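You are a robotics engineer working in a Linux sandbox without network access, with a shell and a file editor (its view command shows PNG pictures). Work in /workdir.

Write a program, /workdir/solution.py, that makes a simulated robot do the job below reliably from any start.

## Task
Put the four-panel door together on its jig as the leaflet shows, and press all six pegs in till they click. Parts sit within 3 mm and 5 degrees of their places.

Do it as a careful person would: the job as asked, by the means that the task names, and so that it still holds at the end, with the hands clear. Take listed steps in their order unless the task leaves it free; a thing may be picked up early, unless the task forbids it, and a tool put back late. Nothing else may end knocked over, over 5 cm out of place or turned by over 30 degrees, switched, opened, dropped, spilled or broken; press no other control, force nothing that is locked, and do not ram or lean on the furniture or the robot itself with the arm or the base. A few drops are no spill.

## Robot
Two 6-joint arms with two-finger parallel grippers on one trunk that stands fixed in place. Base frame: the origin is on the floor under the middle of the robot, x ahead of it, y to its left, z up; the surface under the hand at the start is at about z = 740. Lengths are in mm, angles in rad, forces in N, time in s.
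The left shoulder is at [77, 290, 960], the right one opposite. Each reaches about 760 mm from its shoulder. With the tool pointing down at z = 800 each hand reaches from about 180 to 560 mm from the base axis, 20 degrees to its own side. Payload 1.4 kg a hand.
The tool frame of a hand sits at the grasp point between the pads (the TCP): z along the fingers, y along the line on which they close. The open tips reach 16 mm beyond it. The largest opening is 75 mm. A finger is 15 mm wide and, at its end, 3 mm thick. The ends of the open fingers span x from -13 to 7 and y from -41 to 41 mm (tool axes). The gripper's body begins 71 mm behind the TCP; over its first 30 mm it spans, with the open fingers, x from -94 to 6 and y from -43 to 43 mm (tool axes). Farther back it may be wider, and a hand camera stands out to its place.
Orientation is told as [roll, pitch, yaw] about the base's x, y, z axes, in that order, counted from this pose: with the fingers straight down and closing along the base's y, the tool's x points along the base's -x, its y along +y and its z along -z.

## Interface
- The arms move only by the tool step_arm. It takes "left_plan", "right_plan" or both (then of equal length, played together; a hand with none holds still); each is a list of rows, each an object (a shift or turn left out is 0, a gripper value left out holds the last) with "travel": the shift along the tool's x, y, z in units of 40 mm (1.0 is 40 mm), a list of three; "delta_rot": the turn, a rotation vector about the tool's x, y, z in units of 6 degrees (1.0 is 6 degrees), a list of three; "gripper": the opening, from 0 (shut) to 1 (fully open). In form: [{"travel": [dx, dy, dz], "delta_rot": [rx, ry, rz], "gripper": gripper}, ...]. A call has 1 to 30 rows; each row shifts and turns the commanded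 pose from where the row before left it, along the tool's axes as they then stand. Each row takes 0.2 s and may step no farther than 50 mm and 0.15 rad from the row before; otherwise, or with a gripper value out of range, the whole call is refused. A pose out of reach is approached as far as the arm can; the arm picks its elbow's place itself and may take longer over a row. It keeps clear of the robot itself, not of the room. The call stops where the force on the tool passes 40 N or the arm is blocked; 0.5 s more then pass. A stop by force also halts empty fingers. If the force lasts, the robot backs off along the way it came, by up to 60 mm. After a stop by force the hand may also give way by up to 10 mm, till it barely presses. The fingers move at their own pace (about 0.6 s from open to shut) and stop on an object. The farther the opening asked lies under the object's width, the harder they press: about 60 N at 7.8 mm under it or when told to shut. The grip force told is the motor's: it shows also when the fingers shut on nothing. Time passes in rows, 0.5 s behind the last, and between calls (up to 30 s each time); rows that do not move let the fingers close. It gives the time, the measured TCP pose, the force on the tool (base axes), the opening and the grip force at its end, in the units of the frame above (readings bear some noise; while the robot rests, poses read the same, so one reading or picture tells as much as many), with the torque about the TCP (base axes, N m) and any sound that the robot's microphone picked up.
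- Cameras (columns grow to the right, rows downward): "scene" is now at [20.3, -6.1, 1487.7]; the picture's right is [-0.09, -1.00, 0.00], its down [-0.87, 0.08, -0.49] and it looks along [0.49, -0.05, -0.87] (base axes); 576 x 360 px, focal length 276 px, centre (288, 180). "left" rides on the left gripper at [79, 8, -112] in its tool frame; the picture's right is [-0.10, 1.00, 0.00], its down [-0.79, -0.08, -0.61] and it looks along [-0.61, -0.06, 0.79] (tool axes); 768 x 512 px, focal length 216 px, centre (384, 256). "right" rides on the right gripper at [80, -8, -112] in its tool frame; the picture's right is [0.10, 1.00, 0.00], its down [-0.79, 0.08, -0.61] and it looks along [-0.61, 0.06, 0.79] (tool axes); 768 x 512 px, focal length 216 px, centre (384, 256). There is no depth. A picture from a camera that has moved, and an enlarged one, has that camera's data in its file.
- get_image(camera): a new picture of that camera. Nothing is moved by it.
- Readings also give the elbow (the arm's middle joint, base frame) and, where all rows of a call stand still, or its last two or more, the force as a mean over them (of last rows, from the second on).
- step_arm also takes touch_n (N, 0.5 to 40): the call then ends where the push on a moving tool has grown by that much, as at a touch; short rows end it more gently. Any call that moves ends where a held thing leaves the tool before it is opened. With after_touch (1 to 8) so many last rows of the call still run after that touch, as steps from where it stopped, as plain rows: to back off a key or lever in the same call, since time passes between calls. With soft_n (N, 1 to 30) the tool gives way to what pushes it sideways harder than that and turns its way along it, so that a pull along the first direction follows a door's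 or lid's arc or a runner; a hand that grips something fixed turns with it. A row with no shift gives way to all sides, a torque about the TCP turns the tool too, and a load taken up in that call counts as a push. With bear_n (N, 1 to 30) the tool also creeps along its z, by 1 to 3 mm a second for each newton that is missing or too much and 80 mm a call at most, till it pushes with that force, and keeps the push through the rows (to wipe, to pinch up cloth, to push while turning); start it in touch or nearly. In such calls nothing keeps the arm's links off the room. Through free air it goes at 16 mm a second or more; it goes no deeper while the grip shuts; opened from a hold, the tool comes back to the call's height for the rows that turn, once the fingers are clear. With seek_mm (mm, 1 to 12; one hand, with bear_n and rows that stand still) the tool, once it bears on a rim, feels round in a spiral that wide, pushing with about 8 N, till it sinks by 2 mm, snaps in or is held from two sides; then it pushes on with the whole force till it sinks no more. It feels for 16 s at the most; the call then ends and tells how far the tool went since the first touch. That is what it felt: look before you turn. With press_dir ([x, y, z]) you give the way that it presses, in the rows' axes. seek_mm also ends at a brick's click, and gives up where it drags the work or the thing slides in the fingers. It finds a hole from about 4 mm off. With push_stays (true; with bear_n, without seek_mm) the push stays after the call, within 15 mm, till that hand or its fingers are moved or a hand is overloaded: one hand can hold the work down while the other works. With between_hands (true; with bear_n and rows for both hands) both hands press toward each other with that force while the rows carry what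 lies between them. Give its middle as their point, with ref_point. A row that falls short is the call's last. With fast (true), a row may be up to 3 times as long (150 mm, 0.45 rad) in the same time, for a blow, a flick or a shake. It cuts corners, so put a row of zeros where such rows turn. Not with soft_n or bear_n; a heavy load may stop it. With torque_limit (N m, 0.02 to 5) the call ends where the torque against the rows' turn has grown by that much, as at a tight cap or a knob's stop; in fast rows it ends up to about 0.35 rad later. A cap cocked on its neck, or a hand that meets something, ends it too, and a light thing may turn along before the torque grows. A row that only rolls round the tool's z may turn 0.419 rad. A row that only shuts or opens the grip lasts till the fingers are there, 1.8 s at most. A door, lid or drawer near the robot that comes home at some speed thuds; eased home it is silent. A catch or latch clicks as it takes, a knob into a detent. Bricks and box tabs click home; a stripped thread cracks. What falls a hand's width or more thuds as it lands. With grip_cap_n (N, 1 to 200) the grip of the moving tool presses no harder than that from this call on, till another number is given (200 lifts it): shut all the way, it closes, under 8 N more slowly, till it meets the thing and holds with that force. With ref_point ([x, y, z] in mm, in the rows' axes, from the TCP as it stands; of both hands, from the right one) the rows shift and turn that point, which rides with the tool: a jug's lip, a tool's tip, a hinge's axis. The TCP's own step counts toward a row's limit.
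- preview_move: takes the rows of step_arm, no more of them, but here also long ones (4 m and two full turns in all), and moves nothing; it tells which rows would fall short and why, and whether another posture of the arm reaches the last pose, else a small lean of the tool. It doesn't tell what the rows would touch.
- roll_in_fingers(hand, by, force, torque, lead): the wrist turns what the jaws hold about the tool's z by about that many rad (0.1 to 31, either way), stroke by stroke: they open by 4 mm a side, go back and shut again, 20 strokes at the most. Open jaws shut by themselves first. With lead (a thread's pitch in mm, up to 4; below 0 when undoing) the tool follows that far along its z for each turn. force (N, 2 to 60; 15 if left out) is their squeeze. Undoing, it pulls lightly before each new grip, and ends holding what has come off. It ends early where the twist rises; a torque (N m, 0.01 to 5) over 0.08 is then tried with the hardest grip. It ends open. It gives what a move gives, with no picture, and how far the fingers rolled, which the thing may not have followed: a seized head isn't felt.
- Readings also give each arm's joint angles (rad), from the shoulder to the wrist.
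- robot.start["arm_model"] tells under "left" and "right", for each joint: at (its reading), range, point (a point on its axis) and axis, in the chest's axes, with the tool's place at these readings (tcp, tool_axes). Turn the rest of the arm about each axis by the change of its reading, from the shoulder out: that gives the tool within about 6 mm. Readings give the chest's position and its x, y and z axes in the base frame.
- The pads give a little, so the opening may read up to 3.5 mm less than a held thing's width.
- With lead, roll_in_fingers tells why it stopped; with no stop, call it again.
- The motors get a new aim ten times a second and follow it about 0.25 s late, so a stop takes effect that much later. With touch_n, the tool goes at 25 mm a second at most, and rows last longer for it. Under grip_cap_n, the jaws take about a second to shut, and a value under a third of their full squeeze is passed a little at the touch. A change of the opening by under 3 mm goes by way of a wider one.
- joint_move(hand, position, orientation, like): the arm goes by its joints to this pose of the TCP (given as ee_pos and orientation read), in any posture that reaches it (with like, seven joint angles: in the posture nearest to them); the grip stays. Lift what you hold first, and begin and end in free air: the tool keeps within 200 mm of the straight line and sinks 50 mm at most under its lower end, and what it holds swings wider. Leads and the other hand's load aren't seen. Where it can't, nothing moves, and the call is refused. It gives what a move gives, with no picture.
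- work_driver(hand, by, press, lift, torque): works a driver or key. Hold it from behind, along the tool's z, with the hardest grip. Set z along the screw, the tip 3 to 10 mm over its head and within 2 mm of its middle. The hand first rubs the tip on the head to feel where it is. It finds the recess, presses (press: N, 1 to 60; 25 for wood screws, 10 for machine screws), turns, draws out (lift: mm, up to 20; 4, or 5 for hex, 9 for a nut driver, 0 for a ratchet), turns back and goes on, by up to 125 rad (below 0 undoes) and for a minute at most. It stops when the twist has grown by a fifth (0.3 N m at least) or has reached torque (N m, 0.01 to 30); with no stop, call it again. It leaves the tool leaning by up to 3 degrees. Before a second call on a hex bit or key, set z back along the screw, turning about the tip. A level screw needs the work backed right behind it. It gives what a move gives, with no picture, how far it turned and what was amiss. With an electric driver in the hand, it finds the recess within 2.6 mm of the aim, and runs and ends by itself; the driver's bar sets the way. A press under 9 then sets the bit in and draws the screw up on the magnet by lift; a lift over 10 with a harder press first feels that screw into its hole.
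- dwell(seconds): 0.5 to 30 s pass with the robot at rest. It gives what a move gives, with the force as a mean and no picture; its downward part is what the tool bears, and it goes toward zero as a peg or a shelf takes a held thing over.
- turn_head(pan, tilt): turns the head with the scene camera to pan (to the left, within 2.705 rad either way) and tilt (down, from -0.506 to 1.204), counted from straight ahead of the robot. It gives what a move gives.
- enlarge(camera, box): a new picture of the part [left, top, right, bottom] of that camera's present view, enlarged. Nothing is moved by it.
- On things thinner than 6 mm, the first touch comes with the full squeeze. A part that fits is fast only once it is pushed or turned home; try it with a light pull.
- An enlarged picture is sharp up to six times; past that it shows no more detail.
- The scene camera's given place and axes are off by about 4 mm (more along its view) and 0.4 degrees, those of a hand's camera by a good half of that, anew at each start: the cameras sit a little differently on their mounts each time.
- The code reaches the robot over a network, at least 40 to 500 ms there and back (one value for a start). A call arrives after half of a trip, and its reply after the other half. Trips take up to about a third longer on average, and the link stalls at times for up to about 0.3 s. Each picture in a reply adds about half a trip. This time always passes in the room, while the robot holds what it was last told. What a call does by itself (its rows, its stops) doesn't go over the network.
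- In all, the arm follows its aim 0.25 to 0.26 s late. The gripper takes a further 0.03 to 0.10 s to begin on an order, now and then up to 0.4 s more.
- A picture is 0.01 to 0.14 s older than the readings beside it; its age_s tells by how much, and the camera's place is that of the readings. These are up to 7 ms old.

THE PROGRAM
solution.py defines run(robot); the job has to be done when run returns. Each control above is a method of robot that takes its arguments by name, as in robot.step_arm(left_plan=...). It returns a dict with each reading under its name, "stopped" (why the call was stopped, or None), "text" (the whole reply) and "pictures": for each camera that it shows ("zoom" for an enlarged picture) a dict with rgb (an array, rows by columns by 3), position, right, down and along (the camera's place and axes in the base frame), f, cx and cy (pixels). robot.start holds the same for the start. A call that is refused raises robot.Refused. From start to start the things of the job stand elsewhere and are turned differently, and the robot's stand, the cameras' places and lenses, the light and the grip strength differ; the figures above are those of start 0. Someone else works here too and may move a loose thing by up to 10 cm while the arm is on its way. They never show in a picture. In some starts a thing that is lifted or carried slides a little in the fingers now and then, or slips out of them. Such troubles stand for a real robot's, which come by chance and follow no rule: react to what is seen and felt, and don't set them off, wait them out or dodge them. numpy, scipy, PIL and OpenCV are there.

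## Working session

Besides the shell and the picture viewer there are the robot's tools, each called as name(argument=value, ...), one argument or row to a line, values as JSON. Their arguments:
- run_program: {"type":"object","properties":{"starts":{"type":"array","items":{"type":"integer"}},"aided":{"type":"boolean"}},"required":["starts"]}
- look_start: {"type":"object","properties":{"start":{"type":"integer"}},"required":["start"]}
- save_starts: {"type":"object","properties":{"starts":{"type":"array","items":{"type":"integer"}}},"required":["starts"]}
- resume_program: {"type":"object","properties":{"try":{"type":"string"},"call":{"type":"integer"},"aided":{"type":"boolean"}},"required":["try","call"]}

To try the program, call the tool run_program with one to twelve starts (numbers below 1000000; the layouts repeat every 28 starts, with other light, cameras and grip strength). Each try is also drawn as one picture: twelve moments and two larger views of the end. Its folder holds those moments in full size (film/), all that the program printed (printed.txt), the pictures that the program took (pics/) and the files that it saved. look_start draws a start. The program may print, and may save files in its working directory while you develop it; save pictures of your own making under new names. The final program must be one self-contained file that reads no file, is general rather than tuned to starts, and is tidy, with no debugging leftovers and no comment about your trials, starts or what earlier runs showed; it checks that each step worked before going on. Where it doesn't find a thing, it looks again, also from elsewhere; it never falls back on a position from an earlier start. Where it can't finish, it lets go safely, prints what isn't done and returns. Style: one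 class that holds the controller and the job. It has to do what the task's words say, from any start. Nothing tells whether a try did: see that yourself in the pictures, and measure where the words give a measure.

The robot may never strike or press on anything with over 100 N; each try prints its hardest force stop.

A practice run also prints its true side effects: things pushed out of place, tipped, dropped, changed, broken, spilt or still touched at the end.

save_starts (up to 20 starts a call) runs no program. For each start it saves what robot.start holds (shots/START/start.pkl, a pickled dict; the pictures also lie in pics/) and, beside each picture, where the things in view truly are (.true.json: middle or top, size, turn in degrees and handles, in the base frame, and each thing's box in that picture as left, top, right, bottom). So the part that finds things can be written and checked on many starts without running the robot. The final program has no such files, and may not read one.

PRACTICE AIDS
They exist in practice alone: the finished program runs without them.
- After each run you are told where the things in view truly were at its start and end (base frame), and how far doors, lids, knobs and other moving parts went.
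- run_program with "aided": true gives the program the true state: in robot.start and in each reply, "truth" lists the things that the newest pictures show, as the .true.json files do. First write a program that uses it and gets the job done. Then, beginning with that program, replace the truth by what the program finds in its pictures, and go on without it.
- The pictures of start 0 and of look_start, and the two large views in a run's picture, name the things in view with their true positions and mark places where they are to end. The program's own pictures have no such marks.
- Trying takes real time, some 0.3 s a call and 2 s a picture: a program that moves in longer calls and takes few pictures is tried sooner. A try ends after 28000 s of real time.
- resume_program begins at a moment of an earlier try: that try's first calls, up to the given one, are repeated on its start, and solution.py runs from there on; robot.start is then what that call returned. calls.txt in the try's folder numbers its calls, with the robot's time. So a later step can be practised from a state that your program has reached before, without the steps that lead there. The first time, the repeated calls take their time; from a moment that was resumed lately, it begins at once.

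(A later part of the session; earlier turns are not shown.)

```bash
cd /workdir && cat src/75_fetch.py src/80_pegs.py src/85_job.py
```

```text
    # ---------------------------------------------------------------- pushing far parts within reach

    @staticmethod
    def pusher(kind, rake=None):
        """The shut fingertips as a means to push, or the far end of the stile, held at the TCP pose rake.

        Its axes lie on the table, x pointing outward. It has stances for pushes to the right and to the left,
        and three outlines, as complex numbers: the least and the most that meets a part, and what must clear it.
        """
        if rake is None:
            leans = np.arange(-.3, .8, .15)
            stances = np.array([[pose(turn=(0, -lean, 0)) @ DOWN @ flat(0, 0, 0, turn) for lean in leans]
                                for turn in (-np.pi / 2, np.pi / 2)])
            stances[..., :3, 3] = (0, 0, 5) - stances[..., :3, :3] @ (.75, 0, 16)
            return SimpleNamespace(rake=False, stances=stances, awkward=.2 * abs(leans - .2), slants=(.45, 1.57, 2.7),
                                   outlines=[-np.linspace(0, length, 3) + 0j for length in (0, 8, 16)], radius=5,
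                                   opening=0, edges=np.zeros((0, 3)))
        side = -np.sign(rake[1, 3])
        hold = inv(flat(0, side * 129, 0, side * np.pi / 2)) @ rake
        pitches = np.arange(.22, .72, .06)
        stances = np.array([[pose((0, 0, -1), (0, pitch, 0)) @ hold for pitch in pitches]] * 2)
        lengths = (16, 34, 75) if kind == "panel" else (26, 52, 75)
        return SimpleNamespace(
            rake=True, stances=stances, awkward=pitches - .22, slants=(.95, 1.57, 2.2), radius=3, opening=34,
            outlines=[(np.linspace(0, -length, 7)[:, None] + (14j, -14j)).ravel() for length in lengths],
            edges=apply(inv(hold), [(x, y, 0) for x in range(5, -240, -14) for y in (-17, 17)]))

    def stance_costs(self, arm, pusher, places, heading, left, part):
        """The TCP poses with the pusher at places in each stance, and what a push costs there."""
        poses = flats(places.real, places.imag, TABLE_Z, heading)[..., None, :, :] @ pusher.stances[left]
        room = np.minimum(self.room(arm, poses) / .2, 1)
        near = room > .45
        room[near] = np.minimum(room[near], self.clearance(poses[near], pusher.opening, part, False, pusher.edges) / 10)
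        return poses, np.where(room > .45, 2 - room + pusher.awkward, 100)

    def strokes(self, kind, pusher, headings, yaws):
        """Straight pushes of a part that lies at the origin at these yaws, each with two ways it may turn out."""
        heading, left, slant, share = (a.ravel() for a in np.meshgrid(
            range(len(headings)), (0, 1), pusher.slants, np.linspace(-.8, .8, 5), indexing="ij"))
        facing = np.exp(1j * headings[heading])
        way, axes = facing * np.exp(1j * slant * (2 * left - 1)), np.exp(1j * yaws)[:, None]
        corners = SHAPES[kind].corners
        half, spread = corners[:, :2].max(0), np.linalg.norm(corners[corners[:, 2] == 0][0, :2])

        def gap(z):
            return self.distance(kind, np.stack([z.real, z.imag, np.full(z.shape, 9)], -1)) - pusher.radius

        breadth = abs((way / axes).imag) * half[0] + abs((way / axes).real) * half[1]
        start = way * (1j * share * breadth - 180) - facing * pusher.outlines[0].mean()
        for _ in range(20):
            start += way * np.maximum(gap((start[..., None] + facing[:, None] * pusher.outlines[2]) / axes[..., None]).min(-1) - 8, 0)
        points = np.array([(start + aside * way)[..., None] + facing[:, None] * outline
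                           for aside, outline in zip((-3j, 3j), pusher.outlines)])
        shift, yaw, ends = np.zeros(points.shape[:-1], complex), np.zeros(points.shape[:-1]) + yaws[:, None], []
        for length in range(1, 121):
            axes = np.exp(1j * yaw)
            at = (points + (way * length - shift)[..., None]) / axes[..., None]
            at = np.take_along_axis(at, gap(at).argmin(-1)[..., None], -1)[..., 0]
            normal = np.exp(1j * np.angle(gap(at - .5) - gap(at + .5) + 1j * (gap(at - .5j) - gap(at + .5j))))
            lever = 1j * (at + pusher.radius * normal) / spread
            sticking = way / axes - lever * (way / axes * lever.conj()).real / (1 + abs(lever) ** 2)
            force = normal * np.exp(1j * np.clip(np.angle(sticking / normal), -FRICTION_ANGLE, FRICTION_ANGLE))
            spin = (force * lever.conj()).real
            size = np.maximum(-gap(at), 0) / np.maximum(((force + lever * spin) / normal).real, .3)
            shift, yaw = shift + size * force * axes, yaw + size * spin / spread
            if length in (25, 45, 75, 120):
                ends.append((heading, left, start, start + way * length, shift, yaw))
        return SimpleNamespace(**{name: np.concatenate(column, -1) for name, column in zip(
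            ("heading", "left", "start", "end", "shift", "yaw"), zip(*ends))})

    @staticmethod
    def cells(chart, x, y, shift=0j, yaw=0):
        """Where in a chart's flattened tables the poses lie that are so far from x and y."""
        (nx, ny, turns), corner = chart.blocked.shape, chart.places[0, 0]
        i, j = (np.clip(np.rint(d / 10), 0, n - 1).astype(np.int32)
                for d, n in ((x + shift.real - corner.real, nx), (y + shift.imag - corner.imag, ny)))
        return i * ny * turns + np.rint(np.multiply(yaw, turns / np.pi)).astype(np.int32) % turns + j * turns

    def stroke_costs(self, chart, strokes, x, y, yaws):
        """The cost of every push of the part at these poses."""
        table = (2 * strokes.heading + strokes.left).astype(np.int32) * chart.places.size
        cost = np.maximum(*[chart.costs.take(self.cells(chart, x, y, at) // chart.blocked.shape[2] + table)
                            for at in (strokes.start, strokes.end)])
        halfway = self.cells(chart, x, y, strokes.shift.mean(0) / 2, (yaws[:, None] + strokes.yaw.mean(0)) / 2)
        return cost + abs(strokes.end - strokes.start).astype(np.float32) / 200 + chart.blocked.take(halfway)

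    def push_chart(self, arm, pusher, part):
        """For the poses round a part: how many pushes it takes from there till it can be gripped."""
        x, y = part.pose[0, 3] + np.arange(-140, 101, 10)[:, None], part.pose[1, 3] + np.arange(-380, 381, 10)
        yaws = np.arange(18) * np.pi / 18
        poses = flats(x[..., None], y[:, None], TABLE_Z, yaws)
        half = SHAPES[part.kind].corners[:, :2].max(0)
        rim = np.array([(a * half[0], b * half[1], 6, 1) for a in (-1, -.5, 0, .5, 1) for b in (-1, -.5, 0, .5, 1)
                        if max(abs(a), abs(b)) == 1])
        gap = self.gaps((poses @ rim.T).swapaxes(-1, -2)[..., :3], part).min(-1)
        chart = SimpleNamespace(
            arm=arm, rake=pusher.rake, places=x + 1j * y, blocked=np.clip(6 - gap, 0, 12).astype(np.float32) / 2,
            headings=np.arctan2(*(part.pose[:3, 3] - arm.base)[1::-1]) + np.arange(-2, 3) * .33 - .2 * arm.side * pusher.rake)
        chart.blocked[[0, -1]] = chart.blocked[:, [0, -1]] = 30
        chart.costs = np.array([self.stance_costs(arm, pusher, chart.places, heading, left, part)[1].min(-1)
                                for heading in chart.headings for left in (0, 1)], np.float32)
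        ready, ways = np.zeros(gap.shape, bool), GRASPS[part.kind]
        for taker, grasp in itertools.product(self.arms.values(), ways.poses[ways.handy]):
            tried = ~ready & (gap > 0) & (abs(chart.places - complex(*taker.base[:2])) < 720)[..., None]
            tried[tried] = self.room(taker, poses[tried] @ grasp) > .15
            ready[tried] = self.clearance(poses[tried] @ grasp, ways.width + SPARE_OPENING, part) > 4
        strokes, x, y = self.strokes(part.kind, pusher, chart.headings, yaws), x[..., None, None], y[:, None, None]
        cost = self.stroke_costs(chart, strokes, x, y, yaws)
        first, second = (self.cells(chart, x, y, *outcome) for outcome in zip(strokes.shift, strokes.yaw))
        steps = np.where(ready, 0, 30.0)
        for _ in range(20):
            chart.steps = gaussian_filter(steps + chart.blocked, .6, mode=("nearest", "nearest", "wrap")).astype(np.float32)
            steps = np.array([(c + (chart.steps.take(a) + chart.steps.take(b)) / 2).min(-1) for c, a, b in zip(cost, first, second)])
            steps = np.where(ready, 0, np.minimum(steps, 30))
        chart.cost = steps.take(self.cells(chart, *part.pose[:2, 3], yaw=yaw_of(part.pose))) + 3 * pusher.rake
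        return chart

    def best_chart(self, part):
        """The chart of the arm and the means by which a part is soonest fetched."""
        charts, ways = [], GRASPS["stile"]
        for rake, arm in itertools.product((None, ways.poses[ways.rakes][0]), self.arms.values()):
            distance = np.linalg.norm(part.pose[:2, 3] - arm.base[:2])
            if distance < 700 if rake is None else (500 < distance < 820 and part.kind != "stile" and self.loose("stile")):
                charts.append(self.push_chart(arm, self.pusher(part.kind, rake), part))
                self.trace("chart", arm.name, charts[-1].rake, round(float(charts[-1].cost), 1))
                if charts[-1].cost < 5:
                    break
        if not charts:
            raise Setback("the %s lies beyond reach" % part.kind)
        return min(charts, key=lambda chart: chart.cost)

    def best_stroke(self, chart, pusher, part):
        """The TCP poses along the most useful push, its heading, and the pose in which it should leave the part."""
        (x, y), yaws = part.pose[:2, 3], np.array([yaw_of(part.pose)])
        strokes = self.strokes(part.kind, pusher, chart.headings, yaws)
        goals, yaw = complex(x, y) + strokes.shift[:, 0], strokes.yaw[:, 0]
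        at = (goals - chart.places[0, 0]) / 10
        cost = self.stroke_costs(chart, strokes, x, y, yaws)[0] + np.mean(map_coordinates(
            chart.steps, [at.real, at.imag, yaw * 18 / np.pi], order=1, mode="grid-wrap"), 0)
        cost[(abs(strokes.shift[:, 0]) + 30 * abs(yaw - yaws)).mean(0) < 10] = np.inf
        for k in np.argsort(cost)[:60]:
            line, heading = complex(x, y) + np.linspace(strokes.start[0, k], strokes.end[0, k], 7), chart.headings[strokes.heading[k]]
            poses, costs = self.stance_costs(chart.arm, pusher, line, heading, strokes.left[k], part)
            poses = poses[:, costs.max(0).argmin()]
            if max(cost[k], costs.max(0).min()) < 30 and self.clearance(poses[:1], pusher.opening, None, False, pusher.edges)[0] > 2:
                self.trace("stroke", round(float(cost[k]), 1), line[[0, -1]].view(float), round(np.degrees(heading)), costs.max(0).argmin(), round(costs.max(0).min(), 2))
                return poses, heading, flat(goals[:, k].mean().real, goals[:, k].mean().imag, TABLE_Z, yaw[:, k].mean())
        raise Setback("the %s can't be pushed within reach" % part.kind)

    def stroke(self, arm, part, poses, heading):
        """Come in from the robot's side, lower the pusher beside a part, push, and leave the same way."""
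        inward, ahead = -140 * np.array([np.cos(heading), np.sin(heading), 0]), unit(poses[-1, :3, 3] - poses[0, :3, 3])
        self.use(arm)
        self.travel(arm, self.above(arm, moved(poses[0], inward * bool(arm.held)), 65), grip=0)
        self.look(arm)
        self.glide(arm, self.above(arm, poses[0], 60), self.above(arm, poses[0], 26))
        planned = part.pose
        self.look(arm, [part])
        poses = flat(*part.pose[:2, 3] - planned[:2, 3]) @ poses
        self.glide(arm, poses[0], stride=8, free=False)
        self.trace("lowered", twist(poses[0], self.tool(arm)) * (1, 1, 1, 57, 57, 57))
        self.glide(arm, *poses[1:], stride=8, free=False)
        short = (poses[-1, :3, 3] - self.tool(arm)[:3, 3]) @ ahead
        self.trace("pushed", twist(poses[-1], self.tool(arm)) * (1, 1, 1, 57, 57, 57))
        back = moved(poses[-1], -10 * ahead)
        clear = self.above(arm, back, 60)
        self.glide(arm, moved(poses[-1], ahead * np.clip(short, 0, 15)), back, clear,
                   moved(clear, inward * bool(arm.held)), stride=12, free=False)

    def fetch(self, part):
        """Push a part that can't be gripped where it lies, stroke by stroke, till it can."""
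        chart, expected = self.best_chart(part), part.pose
        arm = chart.arm
        if chart.rake:
            costs = np.where(GRASPS["stile"].rakes & np.array([[other is arm] for other in self.arms.values()]), 0, np.inf)
            self.bring("stile", lambda stile: {(None, 0): costs})
        for count in range(16):
            if count or chart.rake:
                self.survey()
                part = min(self.loose(part.kind), key=lambda t: np.linalg.norm(t.pose[:3, 3] - expected[:3, 3]), default=None)
                if part is None:
                    raise Setback("a part is lost from sight")
                self.trace("stroked", part.pose[:2, 3], round(np.degrees(yaw_of(part.pose))), twist(expected, part.pose)[:2],
                           round(np.degrees(wrap(2 * (yaw_of(part.pose) - yaw_of(expected))) / 2)))
            if self.grasp_costs(part, [part.pose]).min() < 4 + count / 2:
                break
            poses, heading, expected = self.best_stroke(chart, self.pusher(part.kind, inv(arm.grasp) if arm.held else None), part)
            self.stroke(arm, part, poses, heading)
        if arm.held:
            self.release(arm)

    # ---------------------------------------------------------------- pegs

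    def peg_stances(self, arm, point, peg):
        """For each tilt of the fingers, the least cost of holding the peg at a point, and the heading for it."""
        headings = np.arctan2(*(point - arm.base)[1::-1]) + np.arange(-1, 1.1, .25)
        poses = np.array([flat(*point, yaw) @ peg_grasp(tilt) for tilt in PEG_TILTS for yaw in headings])
        room = np.minimum(self.room(arm, poses), self.room(arm, flat(0, 0, 22) @ poses))
        gap = self.clearance(poses, 22, peg)
        cost = np.where((room > .04) & (gap > 1), .15 / np.clip(room, .01, .3) + 2 / np.clip(gap, 1, 6), np.inf)
        cost = cost.reshape(len(PEG_TILTS), -1) + (headings - headings.mean()) ** 2
        return cost.min(1), headings[cost.argmin(1)]

    def peg_route(self, mouth):
        """The best arm, peg and grasp for a hole, with the headings at the peg and at the hole."""
        routes = []
        begun = [peg for peg in self.loose("peg") if np.linalg.norm(peg.pose[:2, 3] - mouth[:2]) < 8]
        for arm in self.arms.values():
            there, leave = self.peg_stances(arm, mouth - (0, 0, HOLE_DEPTH), begun[0] if begun else None)
            for peg in begun or self.loose("peg"):
                here, take = self.peg_stances(arm, peg.pose[:3, 3], peg)
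                cost = here + there + 4 * (PEG_TILTS - .25) ** 2 + .2 * arm.parked - arm.side * peg.pose[0, 3] / 1000
                k = cost.argmin()
                routes.append((cost[k], arm, peg, peg_grasp(PEG_TILTS[k]), take[k], leave[k]))
        if not routes or not np.isfinite(min(r[0] for r in routes)):
            raise Setback("no peg can be brought to the hole")
        return min(routes, key=lambda r: r[0])[1:]

    def draw_peg(self, arm, peg, grasp, heading):
        """Grip a standing peg and pull lightly. Returns whether it came out."""
        def goal():
            return flat(*peg.pose[:3, 3], heading) @ grasp

        self.use(arm)
        self.travel(arm, self.above(arm, goal(), 50), grip=22)
        self.sight(arm, peg)
        self.glide(arm, self.above(arm, goal(), 18))
        self.sight(arm, peg, around=apply(peg.pose, (0, 0, 22)))
        self.glide(arm, goal(), stride=6)
        self.settle(arm, goal(), 1.8, 6)
        self.set_grip(arm, 0, grip_cap_n=45)
        tool = self.look(arm)
        if tool is None or not 4 < arm.width < 9:
            raise Setback("the fingers missed the peg")
        arm.held, peg.rides, arm.grasp = peg, True, inv(tool) @ flat(*peg.pose[:3, 3], heading)
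        self.trace("peg grasp", inv(arm.grasp)[:3, 3] - grasp[:3, 3], arm.width)
        self.glide(arm, self.above(arm, tool, 22), stride=4, free=False)
        self.trace("peg drawn", self.tool(arm)[2, 3] - tool[2, 3], arm.force)
        return self.tool(arm)[2, 3] > tool[2, 3] + 9

    def mouth(self, hole):
        """The middle of a hole's rim."""
        if hole[1] > 0:
            return apply(self.jig.pose, (*hole[1:], DOOR_TOP))
        return apply(self.stile().pose, (17 - HOLE_INSET, hole[2], THICK))

    def sink_peg(self, arm, hole, heading):
        """Feel the held peg into a hole and press it down. Returns whether it clicked."""
        peg, clicks = arm.held, self.clicks

        def goal(x, y, z):
            return flat(*self.mouth(hole), heading) @ flat(x, y, z) @ inv(arm.grasp)

        self.use(arm)
        self.travel(arm, goal(0, 0, 20))
        self.sight(arm, peg, around=self.mouth(hole) + (0, 0, 22), zoom=4)
        self.trace("peg grasp", arm.grasp[:3, 3], arm.grasp[:3, 2], arm.width)
        for x, y in ((0, 0), (-1, 0), (-2.5, 0), (2.5, 0), (0, 2), (0, -2), (-5, 0), (5, 0)):
            self.glide(arm, goal(x, y, 5), stride=5, free=False)
            self.look(arm, [self.stile()] * (hole[1] < 0), around=self.mouth(hole))
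            self.settle(arm, goal(x, y, 4), 1, 2)
            self.glide(arm, goal(x, y, -HOLE_DEPTH), stride=2.5, free=False)
            self.look(arm, learn=False)
            self.trace("peg at", x, y, peg.pose[:3, 3] - self.mouth(hole), arm.force, self.stile())
            if peg.pose[2, 3] < self.mouth(hole)[2] - 3.5:
                break
        else:
            raise Setback("the peg doesn't find its hole")
        for force in (8, 12, 16, 20, 24):
            if self.clicks == clicks:
                self.press(arm, force)
                self.trace("pressed", force, arm.force)
        return self.clicks > clicks

    def set_peg(self, hole):
        """Bring a peg to a hole and press it till it clicks. One that stays silent is tried with a pull."""
        for _ in range(4):
            arm = next((arm for arm in self.arms.values() if arm.held), None)
            loose = True
            if arm is None:
                arm, peg, grasp, take, arm.heading = self.peg_route(self.mouth(hole))
                self.trace("peg route", arm.name, peg.pose[:3, 3], grasp[:3, 2], take, arm.heading)
                in_door = np.linalg.norm(peg.pose[:2, 3] - self.mouth(hole)[:2]) < 8
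                loose = self.draw_peg(arm, peg, grasp, take) or not in_door
            fast = not loose or self.sink_peg(arm, hole, arm.heading)
            peg = arm.held
            self.play(arm, [arm.read])
            self.set_grip(arm, 18)
            peg.pose, peg.rides, arm.held = flat(*self.mouth(hole) - (0, 0, HOLE_DEPTH)), False, None
            peg.placed = hole if fast else None
            self.glide(arm, self.above(arm, self.tool(arm), 25), stride=6, free=False)
            if fast:
                return
            self.trace("NO CLICK")
        raise Setback("the peg doesn't click")

    # ---------------------------------------------------------------- the job

    def release(self, arm):
        """Put down what a hand still holds, or open it where it is, and lift it clear."""
        part = arm.held
        if part and arm.width < 2.5:
            self.things = [t for t in self.things if t is not part]
            part = arm.held = None
        if part is None:
            self.set_grip(arm, min(arm.width + 10, 75))
            return self.glide(arm, self.above(arm, self.tool(arm), 30), stride=10, free=False)
        part.pose = self.tool(arm) @ arm.grasp
        x, y, z = self.on_jig(part)
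        if part.kind != "peg" and z < BOARD + 12 and -175 < x < 0 and abs(y) < 150:
            clear = {"rail": -100, "stile": -160, "panel": -171, "muntin": -150}[part.kind]
            self.glide(arm, moved(self.tool(arm), self.jig.pose[:3, 0] * min(clear - x, 0)), stride=5, free=False)
        spots = self.free_spots(part)
        cost = .15 / np.clip(self.room(arm, spots @ inv(arm.grasp)), 1e-3, .3) + np.hypot(spots[:, 0, 3] - 350, spots[:, 1, 3]) / 200
        cost += 20 * (self.clearance(spots @ inv(arm.grasp), arm.width + SPARE_OPENING, part, False) < 3)
        self.put_down(arm, spots[cost.argmin()])

    def persist(self, step, *arguments):
        """Do a step. After each setback, free the hands, look over the table anew and try again."""
        for attempt in range(7):
            try:
                if attempt:
                    for arm in self.arms.values():
                        if not arm.parked and not (arm.held and arm.held.kind == "peg" and arm.width > 2.5):
                            self.release(arm)
                    if self.things:
                        self.survey()
                return step(*arguments)
            except Setback as setback:
                self.trace("SETBACK", setback)
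                reason = str(setback)
                print("Setback:", reason)
        raise Setback(reason)

    def find_bearings(self, arm):
        """Find out how a hand truly stands, by looks at the jig."""
        self.use(arm)
        found = 0
        for x, y, height in ((-110, 90, 100), (-150, 150, 70), (-160, 60, 130), (-120, 130, 150), (-140, 100, 60)):
            self.travel(arm, self.jig.pose @ grasp_pose(x, -y * arm.side, 0, .4, height))
            found += self.look(arm) is not None
            if found == 2:
                return
        raise Setback("the %s hand's camera doesn't find the jig" % arm.name)

    def add_part(self, slots):
        """Bring a part to one of these places and lead it in."""
        arm, slot = self.bring(slots[0][0], lambda part: self.slot_costs(part, slots))
        part = arm.held
        {"rail": self.enter_rail, "stile": self.enter_stile}.get(part.kind, self.enter_between_rails)(arm, slot)
        part.placed = slot
        if part.kind == "rail":
            self.look(arm, [part])
        return part

    def empty(self, places):
        return [place for place in places if not any(t.placed == place for t in self.things)]

    def assemble(self):
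        for arm in self.arms.values():
            self.persist(self.calibrate, arm)
        self.persist(self.survey)
        for arm in self.arms.values():
            self.persist(self.find_bearings, arm)
        for stage in STAGES:
            if stage[0][0] == "stile":
                self.persist(self.close_rails)
            while self.empty(stage):
                self.trace("=====", stage[0][0])
                self.persist(self.seat, self.persist(self.add_part, self.empty(stage)))
        self.persist(self.square, 1.5)
        for hole in self.empty(HOLES):
            self.trace("=====", hole)
            self.persist(self.set_peg, hole)
        self.persist(self.square, 1.2)

    def run(self):
        try:
            self.assemble()
            print("The door is together and pegged.")
        except (Setback, self.robot.Refused) as reason:
            print("Stopped: %s. Not in place: %s." % (reason, ", ".join(place[0] for place in self.empty(SLOTS + HOLES)) or "none"))
        for arm in self.arms.values():
            for step in [self.release] * bool(arm.held) + [self.park] * (not arm.parked):
                try:
                    step(arm)
                except (Setback, self.robot.Refused) as reason:
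                    print("The %s hand isn't clear: %s." % (arm.name, reason))
```

```bash
cd /workdir && cat exp/dev.py exp/full.py build.py ed.py tools.py t25.py
```

```text
import pickle,os,time,sys,json
np.set_printoptions(precision=1,suppress=True,linewidth=200)
class Proxy:
    def __init__(s,r,n=0): s._r=r; s.n=n; s.start=r.start; s.Refused=r.Refused; s.t=0
    def __getattr__(s,k):
        f=getattr(s._r,k)
        def g(**kw):
            if s.n>LIMIT: raise OverBudget()
            s.n+=1; r=f(**kw)
            if r.get("time_s"): s.t=r["time_s"]
            if r.get("stopped"): LOG("STOPPED",r["stopped"])
            i=r["text"].find("heard")
            if i>=0: LOG("SOUND",r["text"][i:i+120].replace("\n"," | "),r.get("heard"))
            s.last=r
            return r
        return g
C=None; DUMP=False; LIMIT=1100
class OverBudget(Exception): pass
def LOG(*a):
    with open("log.txt","a") as f: print(f"[{C.robot.n if C else 0}]",*a,file=f)
def P6(T,ref=None):
    if ref is not None: T=inv(ref)@T
    e=Rotation.from_matrix(T[:3,:3]).as_euler("xyz",degrees=True)
    return "(%.1f %.1f %.1f | %.1f %.1f %.1f)"%(*T[:3,3],*e)
def draw(p,res,s=1):
    im=np.clip(255*(p['rgb'][:,:,::-1]/255.)**.8,0,255).astype(np.uint8)
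    im=cv2.resize(im,None,fx=s,fy=s,interpolation=cv2.INTER_CUBIC)
    for e in res.edges:
        if e.picture is p:
            for u,tr,er in zip(e.pixel,e.trust,e.error):
                c=(0,255,0) if tr>.2 and abs(er)<2.5*e.noise else (0,0,255) if tr>.2 else (255,128,0)
                cv2.circle(im,(int(u[0]*s*16-8),int(u[1]*s*16-8)),12,c,-1,cv2.LINE_AA,4)
    return im
def trace(self,what,*a):
    if what=="look":
        arm,pics,res,near,worked,d=a
        LOG("look",arm.name,"ok" if worked else "FAIL",d[:3],np.degrees(d[3:])," ".join(f"{t.kind[:2]}{'*' if t.rides else ''}:{t.found}/{t.shown}" for t in near if t.shown>9))
        if DUMP: pickle.dump(([{k:v for k,v in p.items() if k!='image'} for p in pics],self.gains[arm.name],res.camera,near,arm.mount,arm.width),open(f'l{self.robot.n:04d}.pkl','wb'))
        for k,p in enumerate(pics): cv2.imwrite(f"v{self.robot.n:04d}_{k}.jpg",draw(p,res),[1,85])
    else: LOG(what,*[x.kind[:2]+P6(x.pose,self.jig.pose) if hasattr(x,'kind') else x for x in a])
DoorAssembly.trace=trace
_play=DoorAssembly.play
def play(self,arm,poses,grip=None,**o):
    r=_play(self,arm,poses,grip,**o)
    with open("joints.txt","a") as f: print(self.robot.n,arm.side,int(bool(r["stopped"])),*np.r_[self.joints(arm,arm.command)[0],arm.q,arm.force,r[arm.name+"_moment"],np.delete(r[arm.name+"_joint angles"],2)].round(5).tolist(),file=f)
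    return r
DoorAssembly.play=play
def checkpoint(c,name):
    r=c.robot; st={k:v for k,v in c.__dict__.items() if k!="robot"}
    pickle.dump((r.n,r.start,st),open(f"cp_{name}.pkl","wb")); LOG("checkpoint",name,"t=%.0f"%r.t)
def begin(robot,resume=None):
    global C
    if resume and robot.start["time_s"]>1:
        n,start,st=pickle.load(open(resume,"rb")); c=DoorAssembly.__new__(DoorAssembly); c.__dict__.update(st)
        c.robot=Proxy(robot,n); c.robot.start=start; C=c; return c,True
    C=c=DoorAssembly(Proxy(robot)); return c,False
def true_world(c):
    s=int(os.getcwd().split("start")[-1].split("_")[0])%28; T={}
    for cam in ('scene','left','right'):
        for t in json.load(open(f'/workdir/shots/{s}/pics/000_{cam}.true.json'))['things']: T[(t['name'],tuple(t['centre']))]=t
    tr=list(T.values()); pg=min([t for t in tr if 'peg' in t['name']],key=lambda t:t['centre'][0])['centre']
    c.jig=thing('jig',flat(pg[0]+151,pg[1]+194,740)); c.things=[c.jig,thing('rack',flat(pg[0]+90,pg[1],740),RESTING)]
    c.things+=[thing('peg',flat(pg[0]+36*k,pg[1],744),RESTING*(1,1,0,0,0,0)) for k in range(6)]
    for t in tr:
        kind={'end rail':'rail','lock rail':'rail','short muntin':'muntin','raised panel':'panel','loose door stile':'stile'}.get(t['name'])
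        if kind:
            o=thing(kind,flat(*t['centre'][:2],740,np.radians(t['yaw'])+(-np.pi/2 if kind=='rail' else np.pi/2)),RESTING); o.name=t['name']; o.groove=int(o.name=='end rail'); c.things.append(o)
def grasp_at(x,y,yaw,tilt,clear=3):
    z=clear+16*np.cos(tilt)+max(6.5*np.sin(tilt),-5*np.sin(tilt))
    return flat(x,y,z,yaw)@pose(turn=(0,-tilt,0))@DOWN
T0=time.time()
_map=DoorAssembly.map_table
def map_table(self):
    v=_map(self); cv2.imwrite(f"m{self.robot.n:04d}.jpg",np.clip(v.image[::-1,::-1,::-1],0,255).astype(np.uint8)); return v
DoorAssembly.map_table=map_table
_persist=DoorAssembly.persist
def persist(self,step,*a):
    r=_persist(self,step,*a)
    if step.__name__ in("seat","set_peg","find_bearings","square"):
        self.cp=getattr(self,"cp",0)+1; checkpoint(self,"%02d"%self.cp); LOG("cpu %.0f wall %.0f"%(time.process_time(),time.time()-T0))
    return r
DoorAssembly.persist=persist
def run(robot):
    c,res=begin(robot,RESUME)
    try: c.run()
    except OverBudget: print("OVER BUDGET")
RESUME=None; DUMP=False
import sys,glob
s="".join(open(f).read()+("\n\n" if '00_' in f else "") for f in sorted(glob.glob('src/[0-8]*.py')))
tail=open('exp/dev.py').read()+open(sys.argv[1]).read() if len(sys.argv)>1 else open('src/90_run.py').read()
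open('solution.py','w').write(s.rstrip('\n')+"\n\n\n"+tail)
compile(open('solution.py').read(),'solution.py','exec')
def sub(f,*pairs):
    f='/workdir/'+f; s=open(f).read()
    for a,b in pairs:
        assert a in s,(f,a)
        s=s.replace(a,b)
    open(f,'w').write(s)
import numpy as np, cv2, json, glob, os
def montage(paths, cols, out, scale=1.0, labels=None):
    ims=[cv2.imread(p) if isinstance(p,str) else p for p in paths]
    ims=[cv2.resize(i,None,fx=scale,fy=scale,interpolation=cv2.INTER_AREA if scale<1 else cv2.INTER_CUBIC) for i in ims]
    h=max(i.shape[0] for i in ims); w=max(i.shape[1] for i in ims)
    rows=(len(ims)+cols-1)//cols
    M=np.zeros((rows*h,cols*w,3),np.uint8)
    for k,i in enumerate(ims):
        r,c=divmod(k,cols); M[r*h:r*h+i.shape[0],c*w:c*w+i.shape[1]]=i
        if labels: cv2.putText(M,str(labels[k]),(c*w+4,r*h+16),0,0.55,(0,255,255),2)
    cv2.imwrite(out,M)
def load(path):
    p=json.load(open(path[:-4]+'.json')); p={k:(np.array(v) if isinstance(v,list) else v) for k,v in p.items()}
    p['rgb']=cv2.imread(path)[:,:,::-1].copy(); return p
def proj(p,X):
    d=np.asarray(X,float)-p["position"]; z=d@p["along"]
    return np.stack([p["cx"]+p["f"]*(d@p["right"])/z,p["cy"]+p["f"]*(d@p["down"])/z],-1)
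def back(p,u,z):
    u=np.asarray(u,float)
    d=p['along']+((u[...,0:1]-p['cx'])*p['right']+(u[...,1:2]-p['cy'])*p['down'])/p['f']
    return p['position']+d*((z-p['position'][2])/d[...,2:3])
def ortho(p,z,x0,x1,y0,y1,s=4,grid=10,gain=1.5):
    ys=np.arange(y1,y0,-1/s); xs=np.arange(x1,x0,-1/s)
    X,Y=np.meshgrid(xs,ys,indexing='ij'); u=proj(p,np.stack([X,Y,np.full_like(X,z)],-1)).astype(np.float32)-0.5
    im=cv2.remap(p['rgb'][:,:,::-1].copy(),u[...,0],u[...,1],cv2.INTER_CUBIC)
    im=np.clip(im*gain,0,255).astype(np.uint8)
    for x in range(int(np.ceil(x0/grid))*grid,int(x1),grid):
        r=int(round((x1-x)*s)); cv2.putText(im,str(x),(0,r),0,.35,(0,255,255),1)
        for y in range(int(np.ceil(y0/grid))*grid,int(y1),grid):
            c=int(round((y1-y)*s)); cv2.circle(im,(c,r),1,(255,255,0),-1)
    for y in range(int(np.ceil(y0/grid))*grid,int(y1),grid*2):
        c=int(round((y1-y)*s)); cv2.putText(im,str(y),(c-8,10),0,.35,(0,255,255),1)
    return im
import pickle
from exp_base import rpy
def camT(p):
    T=np.eye(4); T[:3,:3]=np.stack([p['right'],p['down'],p['along']],1); T[:3,3]=p['position']; return T
def mount(start,h):
    d=pickle.load(open(f'shots/{start}/start.pkl','rb')); T=np.eye(4); T[:3,:3]=rpy(d[h+'_orientation']); T[:3,3]=d[h+'_ee_pos']
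    return np.linalg.inv(T)@camT(d['pictures'][h])
def raw_of(run,n,hand):
    import glob
    v=cv2.resize(cv2.imread(f'{run}/v{n:04d}_0.jpg',0),(96,64)).astype(float)
    fs=[f for f in glob.glob(f'{run}/pics/*_{hand}.png') if n-5<=int(f.split('/')[-1].split('_')[0])<=n*1.6+60]
    return max(fs,key=lambda f:np.corrcoef(v.ravel(),cv2.resize(cv2.imread(f,0),(96,64)).ravel())[0,1])
import sys
from vt import *
np.set_printoptions(precision=1,suppress=True,linewidth=200)
d,a,b=sys.argv[1],int(sys.argv[2]),int(sys.argv[3])
for r in np.loadtxt(d+'/joints.txt'):
    if a<=r[0]<=b:
        arm=mkarm('right' if r[1]>0 else 'left'); C=V.forward(arm,r[3:9]); R=V.forward(arm,r[9:15])
        print(int(r[0]),'cmd',C[:3,3],'read',R[:3,3],'dq',(r[3:9]-r[9:15])*1e3,'F',r[15:18])
```

View /workdir/start0/pics/000_scene.png

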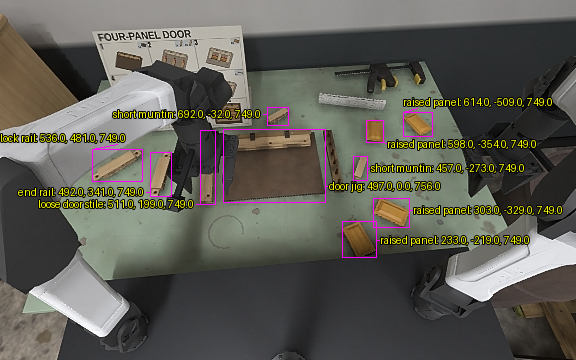

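```bash
cd /workdir && grep -v "look " runs/032_start69/log.txt | sed -n '/===== stile/,$p' | head -90 | cut -c1-170
```

```text
[413] ===== stile
[413] route None 8.666666666666666 left [526.7 142.5] [ 0.   0.  20.7] [ 0.   0.3 -1. ] (array([360., 100.]), np.float64(-0.5235987755982996))
[430] route ('stile', -127.7, 0) 4.333333333333333 right [359.3 103.9] [ -0.  -30.   20.7] [ 0.   0.3 -1. ] False
[448]   at 1 0 0 [-3.1  0.8 -0.7] st(-162.8 1.6 7.4 | 0.0 0.5 -4.0)
[450]   at 1 0 -0.6478600934592464 [-2.   1.1 -0.5] st(-161.3 1.8 7.5 | 0.1 0.7 -3.8)
[452]   at 1 0 -1.4884199247334664 [2.  1.8 0.1] st(-157.5 2.6 7.6 | 0.2 -0.1 -3.9)
[454]   at 1 0 -2.963626588384125 [ 2.1  1.8 -0.3] st(-157.3 2.5 7.3 | 0.2 -0.2 -3.8)
[456] tapped 1 [ 4.6 -3.7 -0.3] st(-155.1 -2.9 7.6 | 0.1 0.6 -4.0)
[458]   at 1 0 -4.387052523328862 [ 4.6 -3.8  0.1] st(-155.0 -3.0 7.7 | 0.2 0.2 -3.9)
[460]   at 1 0 -1.3668597677819658 [ 4.7 -3.8 -0. ] st(-155.0 -2.9 7.6 | 0.2 0.0 -4.0)
[462]   at 1 0 1.6525110162100196 [ 4.6 -1.7  0.2] st(-155.9 -0.7 7.9 | 0.1 0.0 -4.4)
[464]   at 1 0 3.0445645257681355 [ 3.2  0.9 -0.4] st(-157.1 1.8 7.5 | 0.1 0.1 -4.3)
[466] tapped 1 [5.2 2.2 0.1] st(-154.5 3.0 8.2 | 0.1 0.7 -4.0)
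[468]   at 1 0.8 2.340742815452746 [6.6 2.  0.7] st(-153.8 3.0 8.2 | 0.2 0.1 -4.3)
[470]   at 1 0.8 1.38646322393129 [6.7 1.9 0.6] st(-153.8 2.9 8.1 | 0.2 -0.3 -4.4)
[472]   at 1 0.8 0.5012203889297947 [6.6 1.9 0.6] st(-153.8 2.9 8.2 | 0.2 -0.4 -4.3)
[474]   at 1 0.8 -0.37439721458540964 [6.3 2.  0.7] st(-153.9 2.9 8.2 | 0.2 -0.5 -4.3)
[476] tapped 1 [6.4 0.4 0.3] st(-153.0 1.1 7.9 | 0.2 0.2 -3.8)
[478]   at 1 -0.8 -1.2946386836846968 [6.3 0.3 0.6] st(-153.0 1.0 7.8 | 0.3 -0.5 -3.8)
[480]   at 1 -0.8 -2.144280102040208 [6.3 0.2 0.7] st(-153.0 1.0 7.8 | 0.3 -0.9 -3.8)
[482]   at 1 -0.8 -2.956418850105678 [6.  0.  0.6] st(-153.2 0.7 7.7 | 0.3 -1.0 -3.7)
[484]   at 1 -0.8 -3.599520894206259 [ 5.7 -0.   0.5] st(-153.4 0.7 7.7 | 0.3 -1.0 -3.7)
[486] tapped 1 [ 5.8 -3.8  0.3] st(-153.4 -3.1 7.9 | 0.2 0.3 -3.7)
[488]   at 1 0 -4.209714414097243 [ 6.1 -4.   0.5] st(-153.2 -3.3 7.9 | 0.3 -0.2 -3.8)
[490]   at 1 0 -1.0237256809310216 [ 6.3 -3.8  0.4] st(-153.2 -3.0 7.8 | 0.3 -0.2 -3.9)
[492]   at 1 0 2.024948613697053 [ 5.8 -1.9  0.3] st(-154.2 -1.0 7.7 | 0.3 -0.4 -4.2)
[494]   at 1 0 3.535093560618169 [4.2 0.4 0.1] st(-156.5 1.5 7.8 | 0.2 0.0 -4.5)
[496] tapped 1 [6.  2.3 0.4] st(-153.8 3.1 8.5 | 0.1 0.8 -4.1)
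[498]   at 1 1.6 3.535093560618169 [6.3 2.3 0.7] st(-153.7 3.2 8.3 | 0.2 -0.0 -4.1)
[500]   at 1 1.6 2.97587618436616 [6.2 2.5 0.5] st(-153.7 3.3 8.1 | 0.2 -0.3 -4.1)
[502]   at 1 1.6 2.2736520711247397 [6.3 2.5 0.7] st(-153.6 3.4 8.2 | 0.2 -0.4 -4.1)
[504]   at 1 1.6 1.5294450595363323 [6.4 2.4 0.8] st(-153.7 3.3 8.2 | 0.2 -0.6 -4.2)
[506] tapped 1 [6.  2.7 0.8] st(-153.2 3.4 9.0 | -0.0 0.3 -3.7)
[508]   at 1 -1.6 0.8821873659127245 [6.4 2.9 1.1] st(-152.9 3.6 8.3 | 0.3 -1.0 -3.8)
[510]   at 1 -1.6 -2.6802246929783866 [4.9 1.9 0.9] st(-153.9 2.5 8.1 | 0.2 -1.1 -3.5)
[512]   at 1 -1.6 -5.464016008007901 [4.1 0.5 0.7] st(-154.3 1.0 7.9 | 0.3 -0.8 -3.3)
[514]   at 1 -1.6 -7.1137981610785515 [ 3.7 -1.1  0.8] st(-154.7 -0.5 7.9 | 0.3 -0.6 -3.3)
[516] tapped 1 [ 5.8 -7.1  0.6] st(-153.0 -6.5 8.1 | 0.2 -0.0 -3.5)
[518]   at 1 0.8 -7.546068627682643 [ 6.  -7.   0.6] st(-153.0 -6.3 7.9 | 0.3 -0.5 -3.7)
[520]   at 1 0.8 -1.3437597766995593 [ 4.3 -3.2  0.2] st(-156.1 -2.2 7.8 | 0.2 0.0 -4.3)
[522]   at 1 0.8 1.8323883017801843 [ 3.  -0.2 -0.1] st(-157.5 0.9 7.7 | 0.2 0.2 -4.4)
[524]   at 1 0.8 2.5945559106677556 [ 2.4  0.6 -0.1] st(-157.8 1.5 7.7 | 0.1 0.6 -4.3)
[526] tapped 1 [ 4.7  1.9 -0. ] st(-154.9 2.7 8.0 | 0.1 1.0 -3.9)
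[528]   at 1 -0.8 2.5945559106677556 [5.  2.  0.1] st(-154.7 2.8 7.8 | 0.2 0.3 -4.0)
[530]   at 1 -0.8 0.3317694747837492 [4.9 1.8 0.4] st(-154.9 2.6 7.8 | 0.2 -0.2 -4.0)
[532]   at 1 -0.8 -1.7366215344037155 [4.7 1.6 0.5] st(-154.9 2.4 7.8 | 0.3 -0.5 -3.9)
[534]   at 1 -0.8 -3.686366175425393 [3.8 1.4 0.5] st(-155.3 2.1 7.8 | 0.2 -0.6 -3.7)
[536] tapped 1 [ 5.7 -4.6  0.3] st(-153.6 -3.9 8.0 | 0.2 0.3 -3.8)
[538]   at 1 2.4 -5.448410728542775 [ 6.1 -4.6  0.5] st(-153.4 -3.9 8.0 | 0.3 -0.1 -3.8)
[540]   at 1 2.4 0.16059783931561356 [6.  0.3 0.2] st(-154.2 1.3 7.7 | 0.2 -0.3 -4.3)
[542]   at 1 2.4 1.8187567580072495 [ 4.4 -0.   0.2] st(-156.3 1.0 8.1 | 0.1 0.2 -4.5)
[544]   at 1 2.4 3.76694722479784 [ 4.4  0.7 -0.2] st(-156.4 1.8 7.5 | 0.1 -0.1 -4.5)
[546] tapped 1 [7.  3.2 0.2] st(-153.6 4.2 8.1 | 0.1 0.4 -4.4)
[548]   at 1 -2.4 5.091932760221486 [7.1 3.1 0.5] st(-153.5 4.1 8.0 | 0.2 -0.3 -4.4)
[550]   at 1 -2.4 0.6732713165581652 [7.  3.  0.8] st(-153.5 4.0 8.0 | 0.3 -1.2 -4.4)
[552]   at 1 -2.4 -3.636389228881443 [4.7 1.7 0.8] st(-154.4 2.4 8.0 | 0.3 -0.9 -3.7)
[554]   at 1 -2.4 -6.909829638526759 [ 2.9 -1.5  0.2] st(-155.3 -1.0 7.5 | 0.2 -0.8 -3.2)
[556] tapped 1 [ 5.3 -7.8  0.2] st(-153.6 -7.1 7.9 | 0.2 0.3 -3.6)
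[556] SETBACK the stile doesn't go onto the tenons
[572] found st(-241.0 54.2 0.0 | 0.0 0.0 -0.2) 0.95 239 241
[572] route ('stile', -127.7, 0) 4.333333333333333 right [359.6  -0.3] [ -0.  -30.   20.7] [ 0.   0.3 -1. ] False
[589]   at 1 0 0 [-3.9  1.5 -0.6] st(-163.5 2.3 7.4 | 0.0 0.2 -3.9)
[591]   at 1 0 -1.227120508211283 [-1.7  0.  -0.4] st(-161.7 0.9 7.5 | 0.1 0.4 -4.1)
[593] tapped 1 [ 4.2 -0.9 -0.4] st(-154.9 -0.2 7.6 | 0.1 0.6 -3.7)
[595]   at 1 0 -1.227120508211283 [ 4.5 -1.1  0.1] st(-154.8 -0.3 7.7 | 0.2 -0.1 -3.8)
[597]   at 1 0 -0.37117763368740964 [ 4.6 -1.   0.1] st(-154.7 -0.3 7.6 | 0.2 -0.2 -3.8)
[599]   at 1 0 0.4640323047873153 [ 4.6 -1.2  0.2] st(-154.8 -0.4 7.7 | 0.2 -0.3 -3.8)
[601]   at 1 0 1.3993024335459723 [ 4.7 -1.   0.4] st(-155.2 -0.1 8.1 | 0.1 -0.3 -4.1)
[603] tapped 1 [5.7 0.3 0.2] st(-153.9 1.1 8.0 | 0.2 0.5 -3.9)
[605]   at 1 0.8 2.199941838830216 [5.7 0.4 0.2] st(-153.9 1.2 7.7 | 0.2 -0.4 -4.0)
[607] tapped 1 [6.  1.9 0.2] st(-153.5 2.6 8.2 | 0.1 0.5 -3.9)
[609]   at 1 -0.8 2.199941838830216 [6.2 1.8 0.3] st(-153.4 2.6 7.8 | 0.1 -0.8 -4.0)
[611]   at 1 -0.8 0.12771063434377972 [6.3 1.8 0.6] st(-153.4 2.6 8.0 | 0.1 -0.9 -4.0)
[613]   at 1 -0.8 -1.9125475828234975 [6.1 1.6 0.6] st(-153.5 2.4 8.1 | 0.2 -0.9 -3.9)
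[615]   at 1 -0.8 -3.848379224908861 [5.2 1.4 0.7] st(-153.9 2.1 8.0 | 0.2 -1.2 -3.7)
[617] tapped 1 [ 5.7 -4.5  0.5] st(-153.5 -3.8 8.1 | 0.2 0.3 -3.7)
[619]   at 1 0 -5.6226060894918515 [ 5.8 -4.3  0.5] st(-153.4 -3.6 8.0 | 0.3 -0.1 -3.7)
[621]   at 1 0 -2.1673827167249082 [ 6.  -4.3  0.4] st(-153.5 -3.5 7.8 | 0.2 -0.3 -3.9)
[623]   at 1 0 1.2437999436622271 [ 5.8 -0.4  0.7] st(-153.7 0.4 7.9 | 0.3 -0.6 -3.9)
[625] tapped 1 [6.5 0.1 0.4] st(-152.8 0.8 8.1 | 0.2 0.3 -3.8)
[627]   at 1 1.6 1.2437999436622271 [6.8 0.4 0.3] st(-152.7 1.2 7.8 | 0.2 -0.4 -3.9)
[629]   at 1 1.6 2.2131226519106075 [6.8 0.3 0.5] st(-152.7 1.1 7.9 | 0.2 -0.5 -3.9)
[631]   at 1 1.6 3.2343130963528326 [6.8 0.4 0.6] st(-152.8 1.2 8.0 | 0.2 -0.4 -3.9)
[633]   at 1 1.6 4.173628545299544 [6.5 0.9 0.6] st(-153.2 1.7 8.1 | 0.2 -0.3 -4.0)
[635] tapped 1 [7.6 2.5 0.7] st(-152.3 3.4 8.6 | 0.1 0.4 -4.1)
[637]   at 1 -1.6 4.724708796069806 [7.6 2.5 0.7] st(-152.3 3.4 8.3 | 0.1 -0.5 -4.1)
[639]   at 1 -1.6 1.4128804210472077 [7.8 2.5 1. ] st(-152.2 3.3 8.3 | 0.2 -0.9 -4.1)
[641]   at 1 -1.6 -1.844773799859683 [6.4 2.  0.9] st(-153.0 2.8 8.3 | 0.2 -0.9 -3.8)
[643]   at 1 -1.6 -4.763105526028953 [5.1 1.7 1.1] st(-153.7 2.3 8.2 | 0.3 -1.0 -3.5)
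[645] tapped 1 [ 6.5 -6.3  0.8] st(-152.5 -5.7 8.3 | 0.3 0.2 -3.6)
```

```bash
cd /workdir && cat > t30.py <<'E'
import glob,re,sys
for d in sorted(sum([glob.glob(f'runs/{r}_start*') for r in sys.argv[1:]],[])):
    try: L=open(d+'/log.txt').read().splitlines()
    except: continue
    out=[];stage='';n=0;bad=0
    for l in L:
        if '=====' in l: stage=l.split('=====')[1].strip()[:8]
        if 'left the tool' in l: out.append('SLIP%s%s'%(l.split()[0],stage))
        m=re.search(r'(\w\w)\*:(\d+)/(\d+)',l)
        if m and ' look ' in l:
            n+=1
            if int(m[2])<.5*int(m[3]): bad+=1; out.append('%s%s:%s/%s'%(l.split()[0],m[1],m[2],m[3]))
    print(d[5:],n,bad,' '.join(out[:9]))
E
python3 t30.py 031 032 034
```

```text
031_start34 79 0 
031_start36 71 3 [188]mu:7/15 [210]mu:9/34 [370]st:32/65
031_start52 71 0 
031_start54 64 1 [235]mu:24/50
032_start56 19 0 
032_start57 22 2 SLIP[186]panel [188]pa:0/81 [244]mu:10/24
032_start58 6 0 
032_start59 39 1 [462]mu:8/47
032_start60 58 0 
032_start61 82 5 SLIP[120]panel [122]pa:0/79 SLIP[146]panel [148]pa:0/80 SLIP[248]muntin [300]mu:20/62 [302]mu:14/58 [306]mu:11/31
032_start63 18 1 [175]mu:6/16
032_start65 58 0 
032_start66 68 1 [225]mu:17/37
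032_start69 406 2 [758]st:44/90 [1166]st:44/89
032_start75 19 0 
032_start83 99 0 
034_start101 8 1 [51]st:12/29
034_start103 12 7 [133]ra:31/108 [136]ra:29/107 [139]ra:0/108 [142]ra:28/106 [145]ra:0/108 [148]ra:28/106 [151]ra:0/108
034_start107 1 0 
034_start111 1 0 
034_start84 7 0 
034_start85 2 0 
034_start87 19 0 
034_start89 7 0 
034_start91 9 0 SLIP[36]
034_start93 1 0 SLIP[56]
034_start95 1 0 
034_start98 11 0 
```

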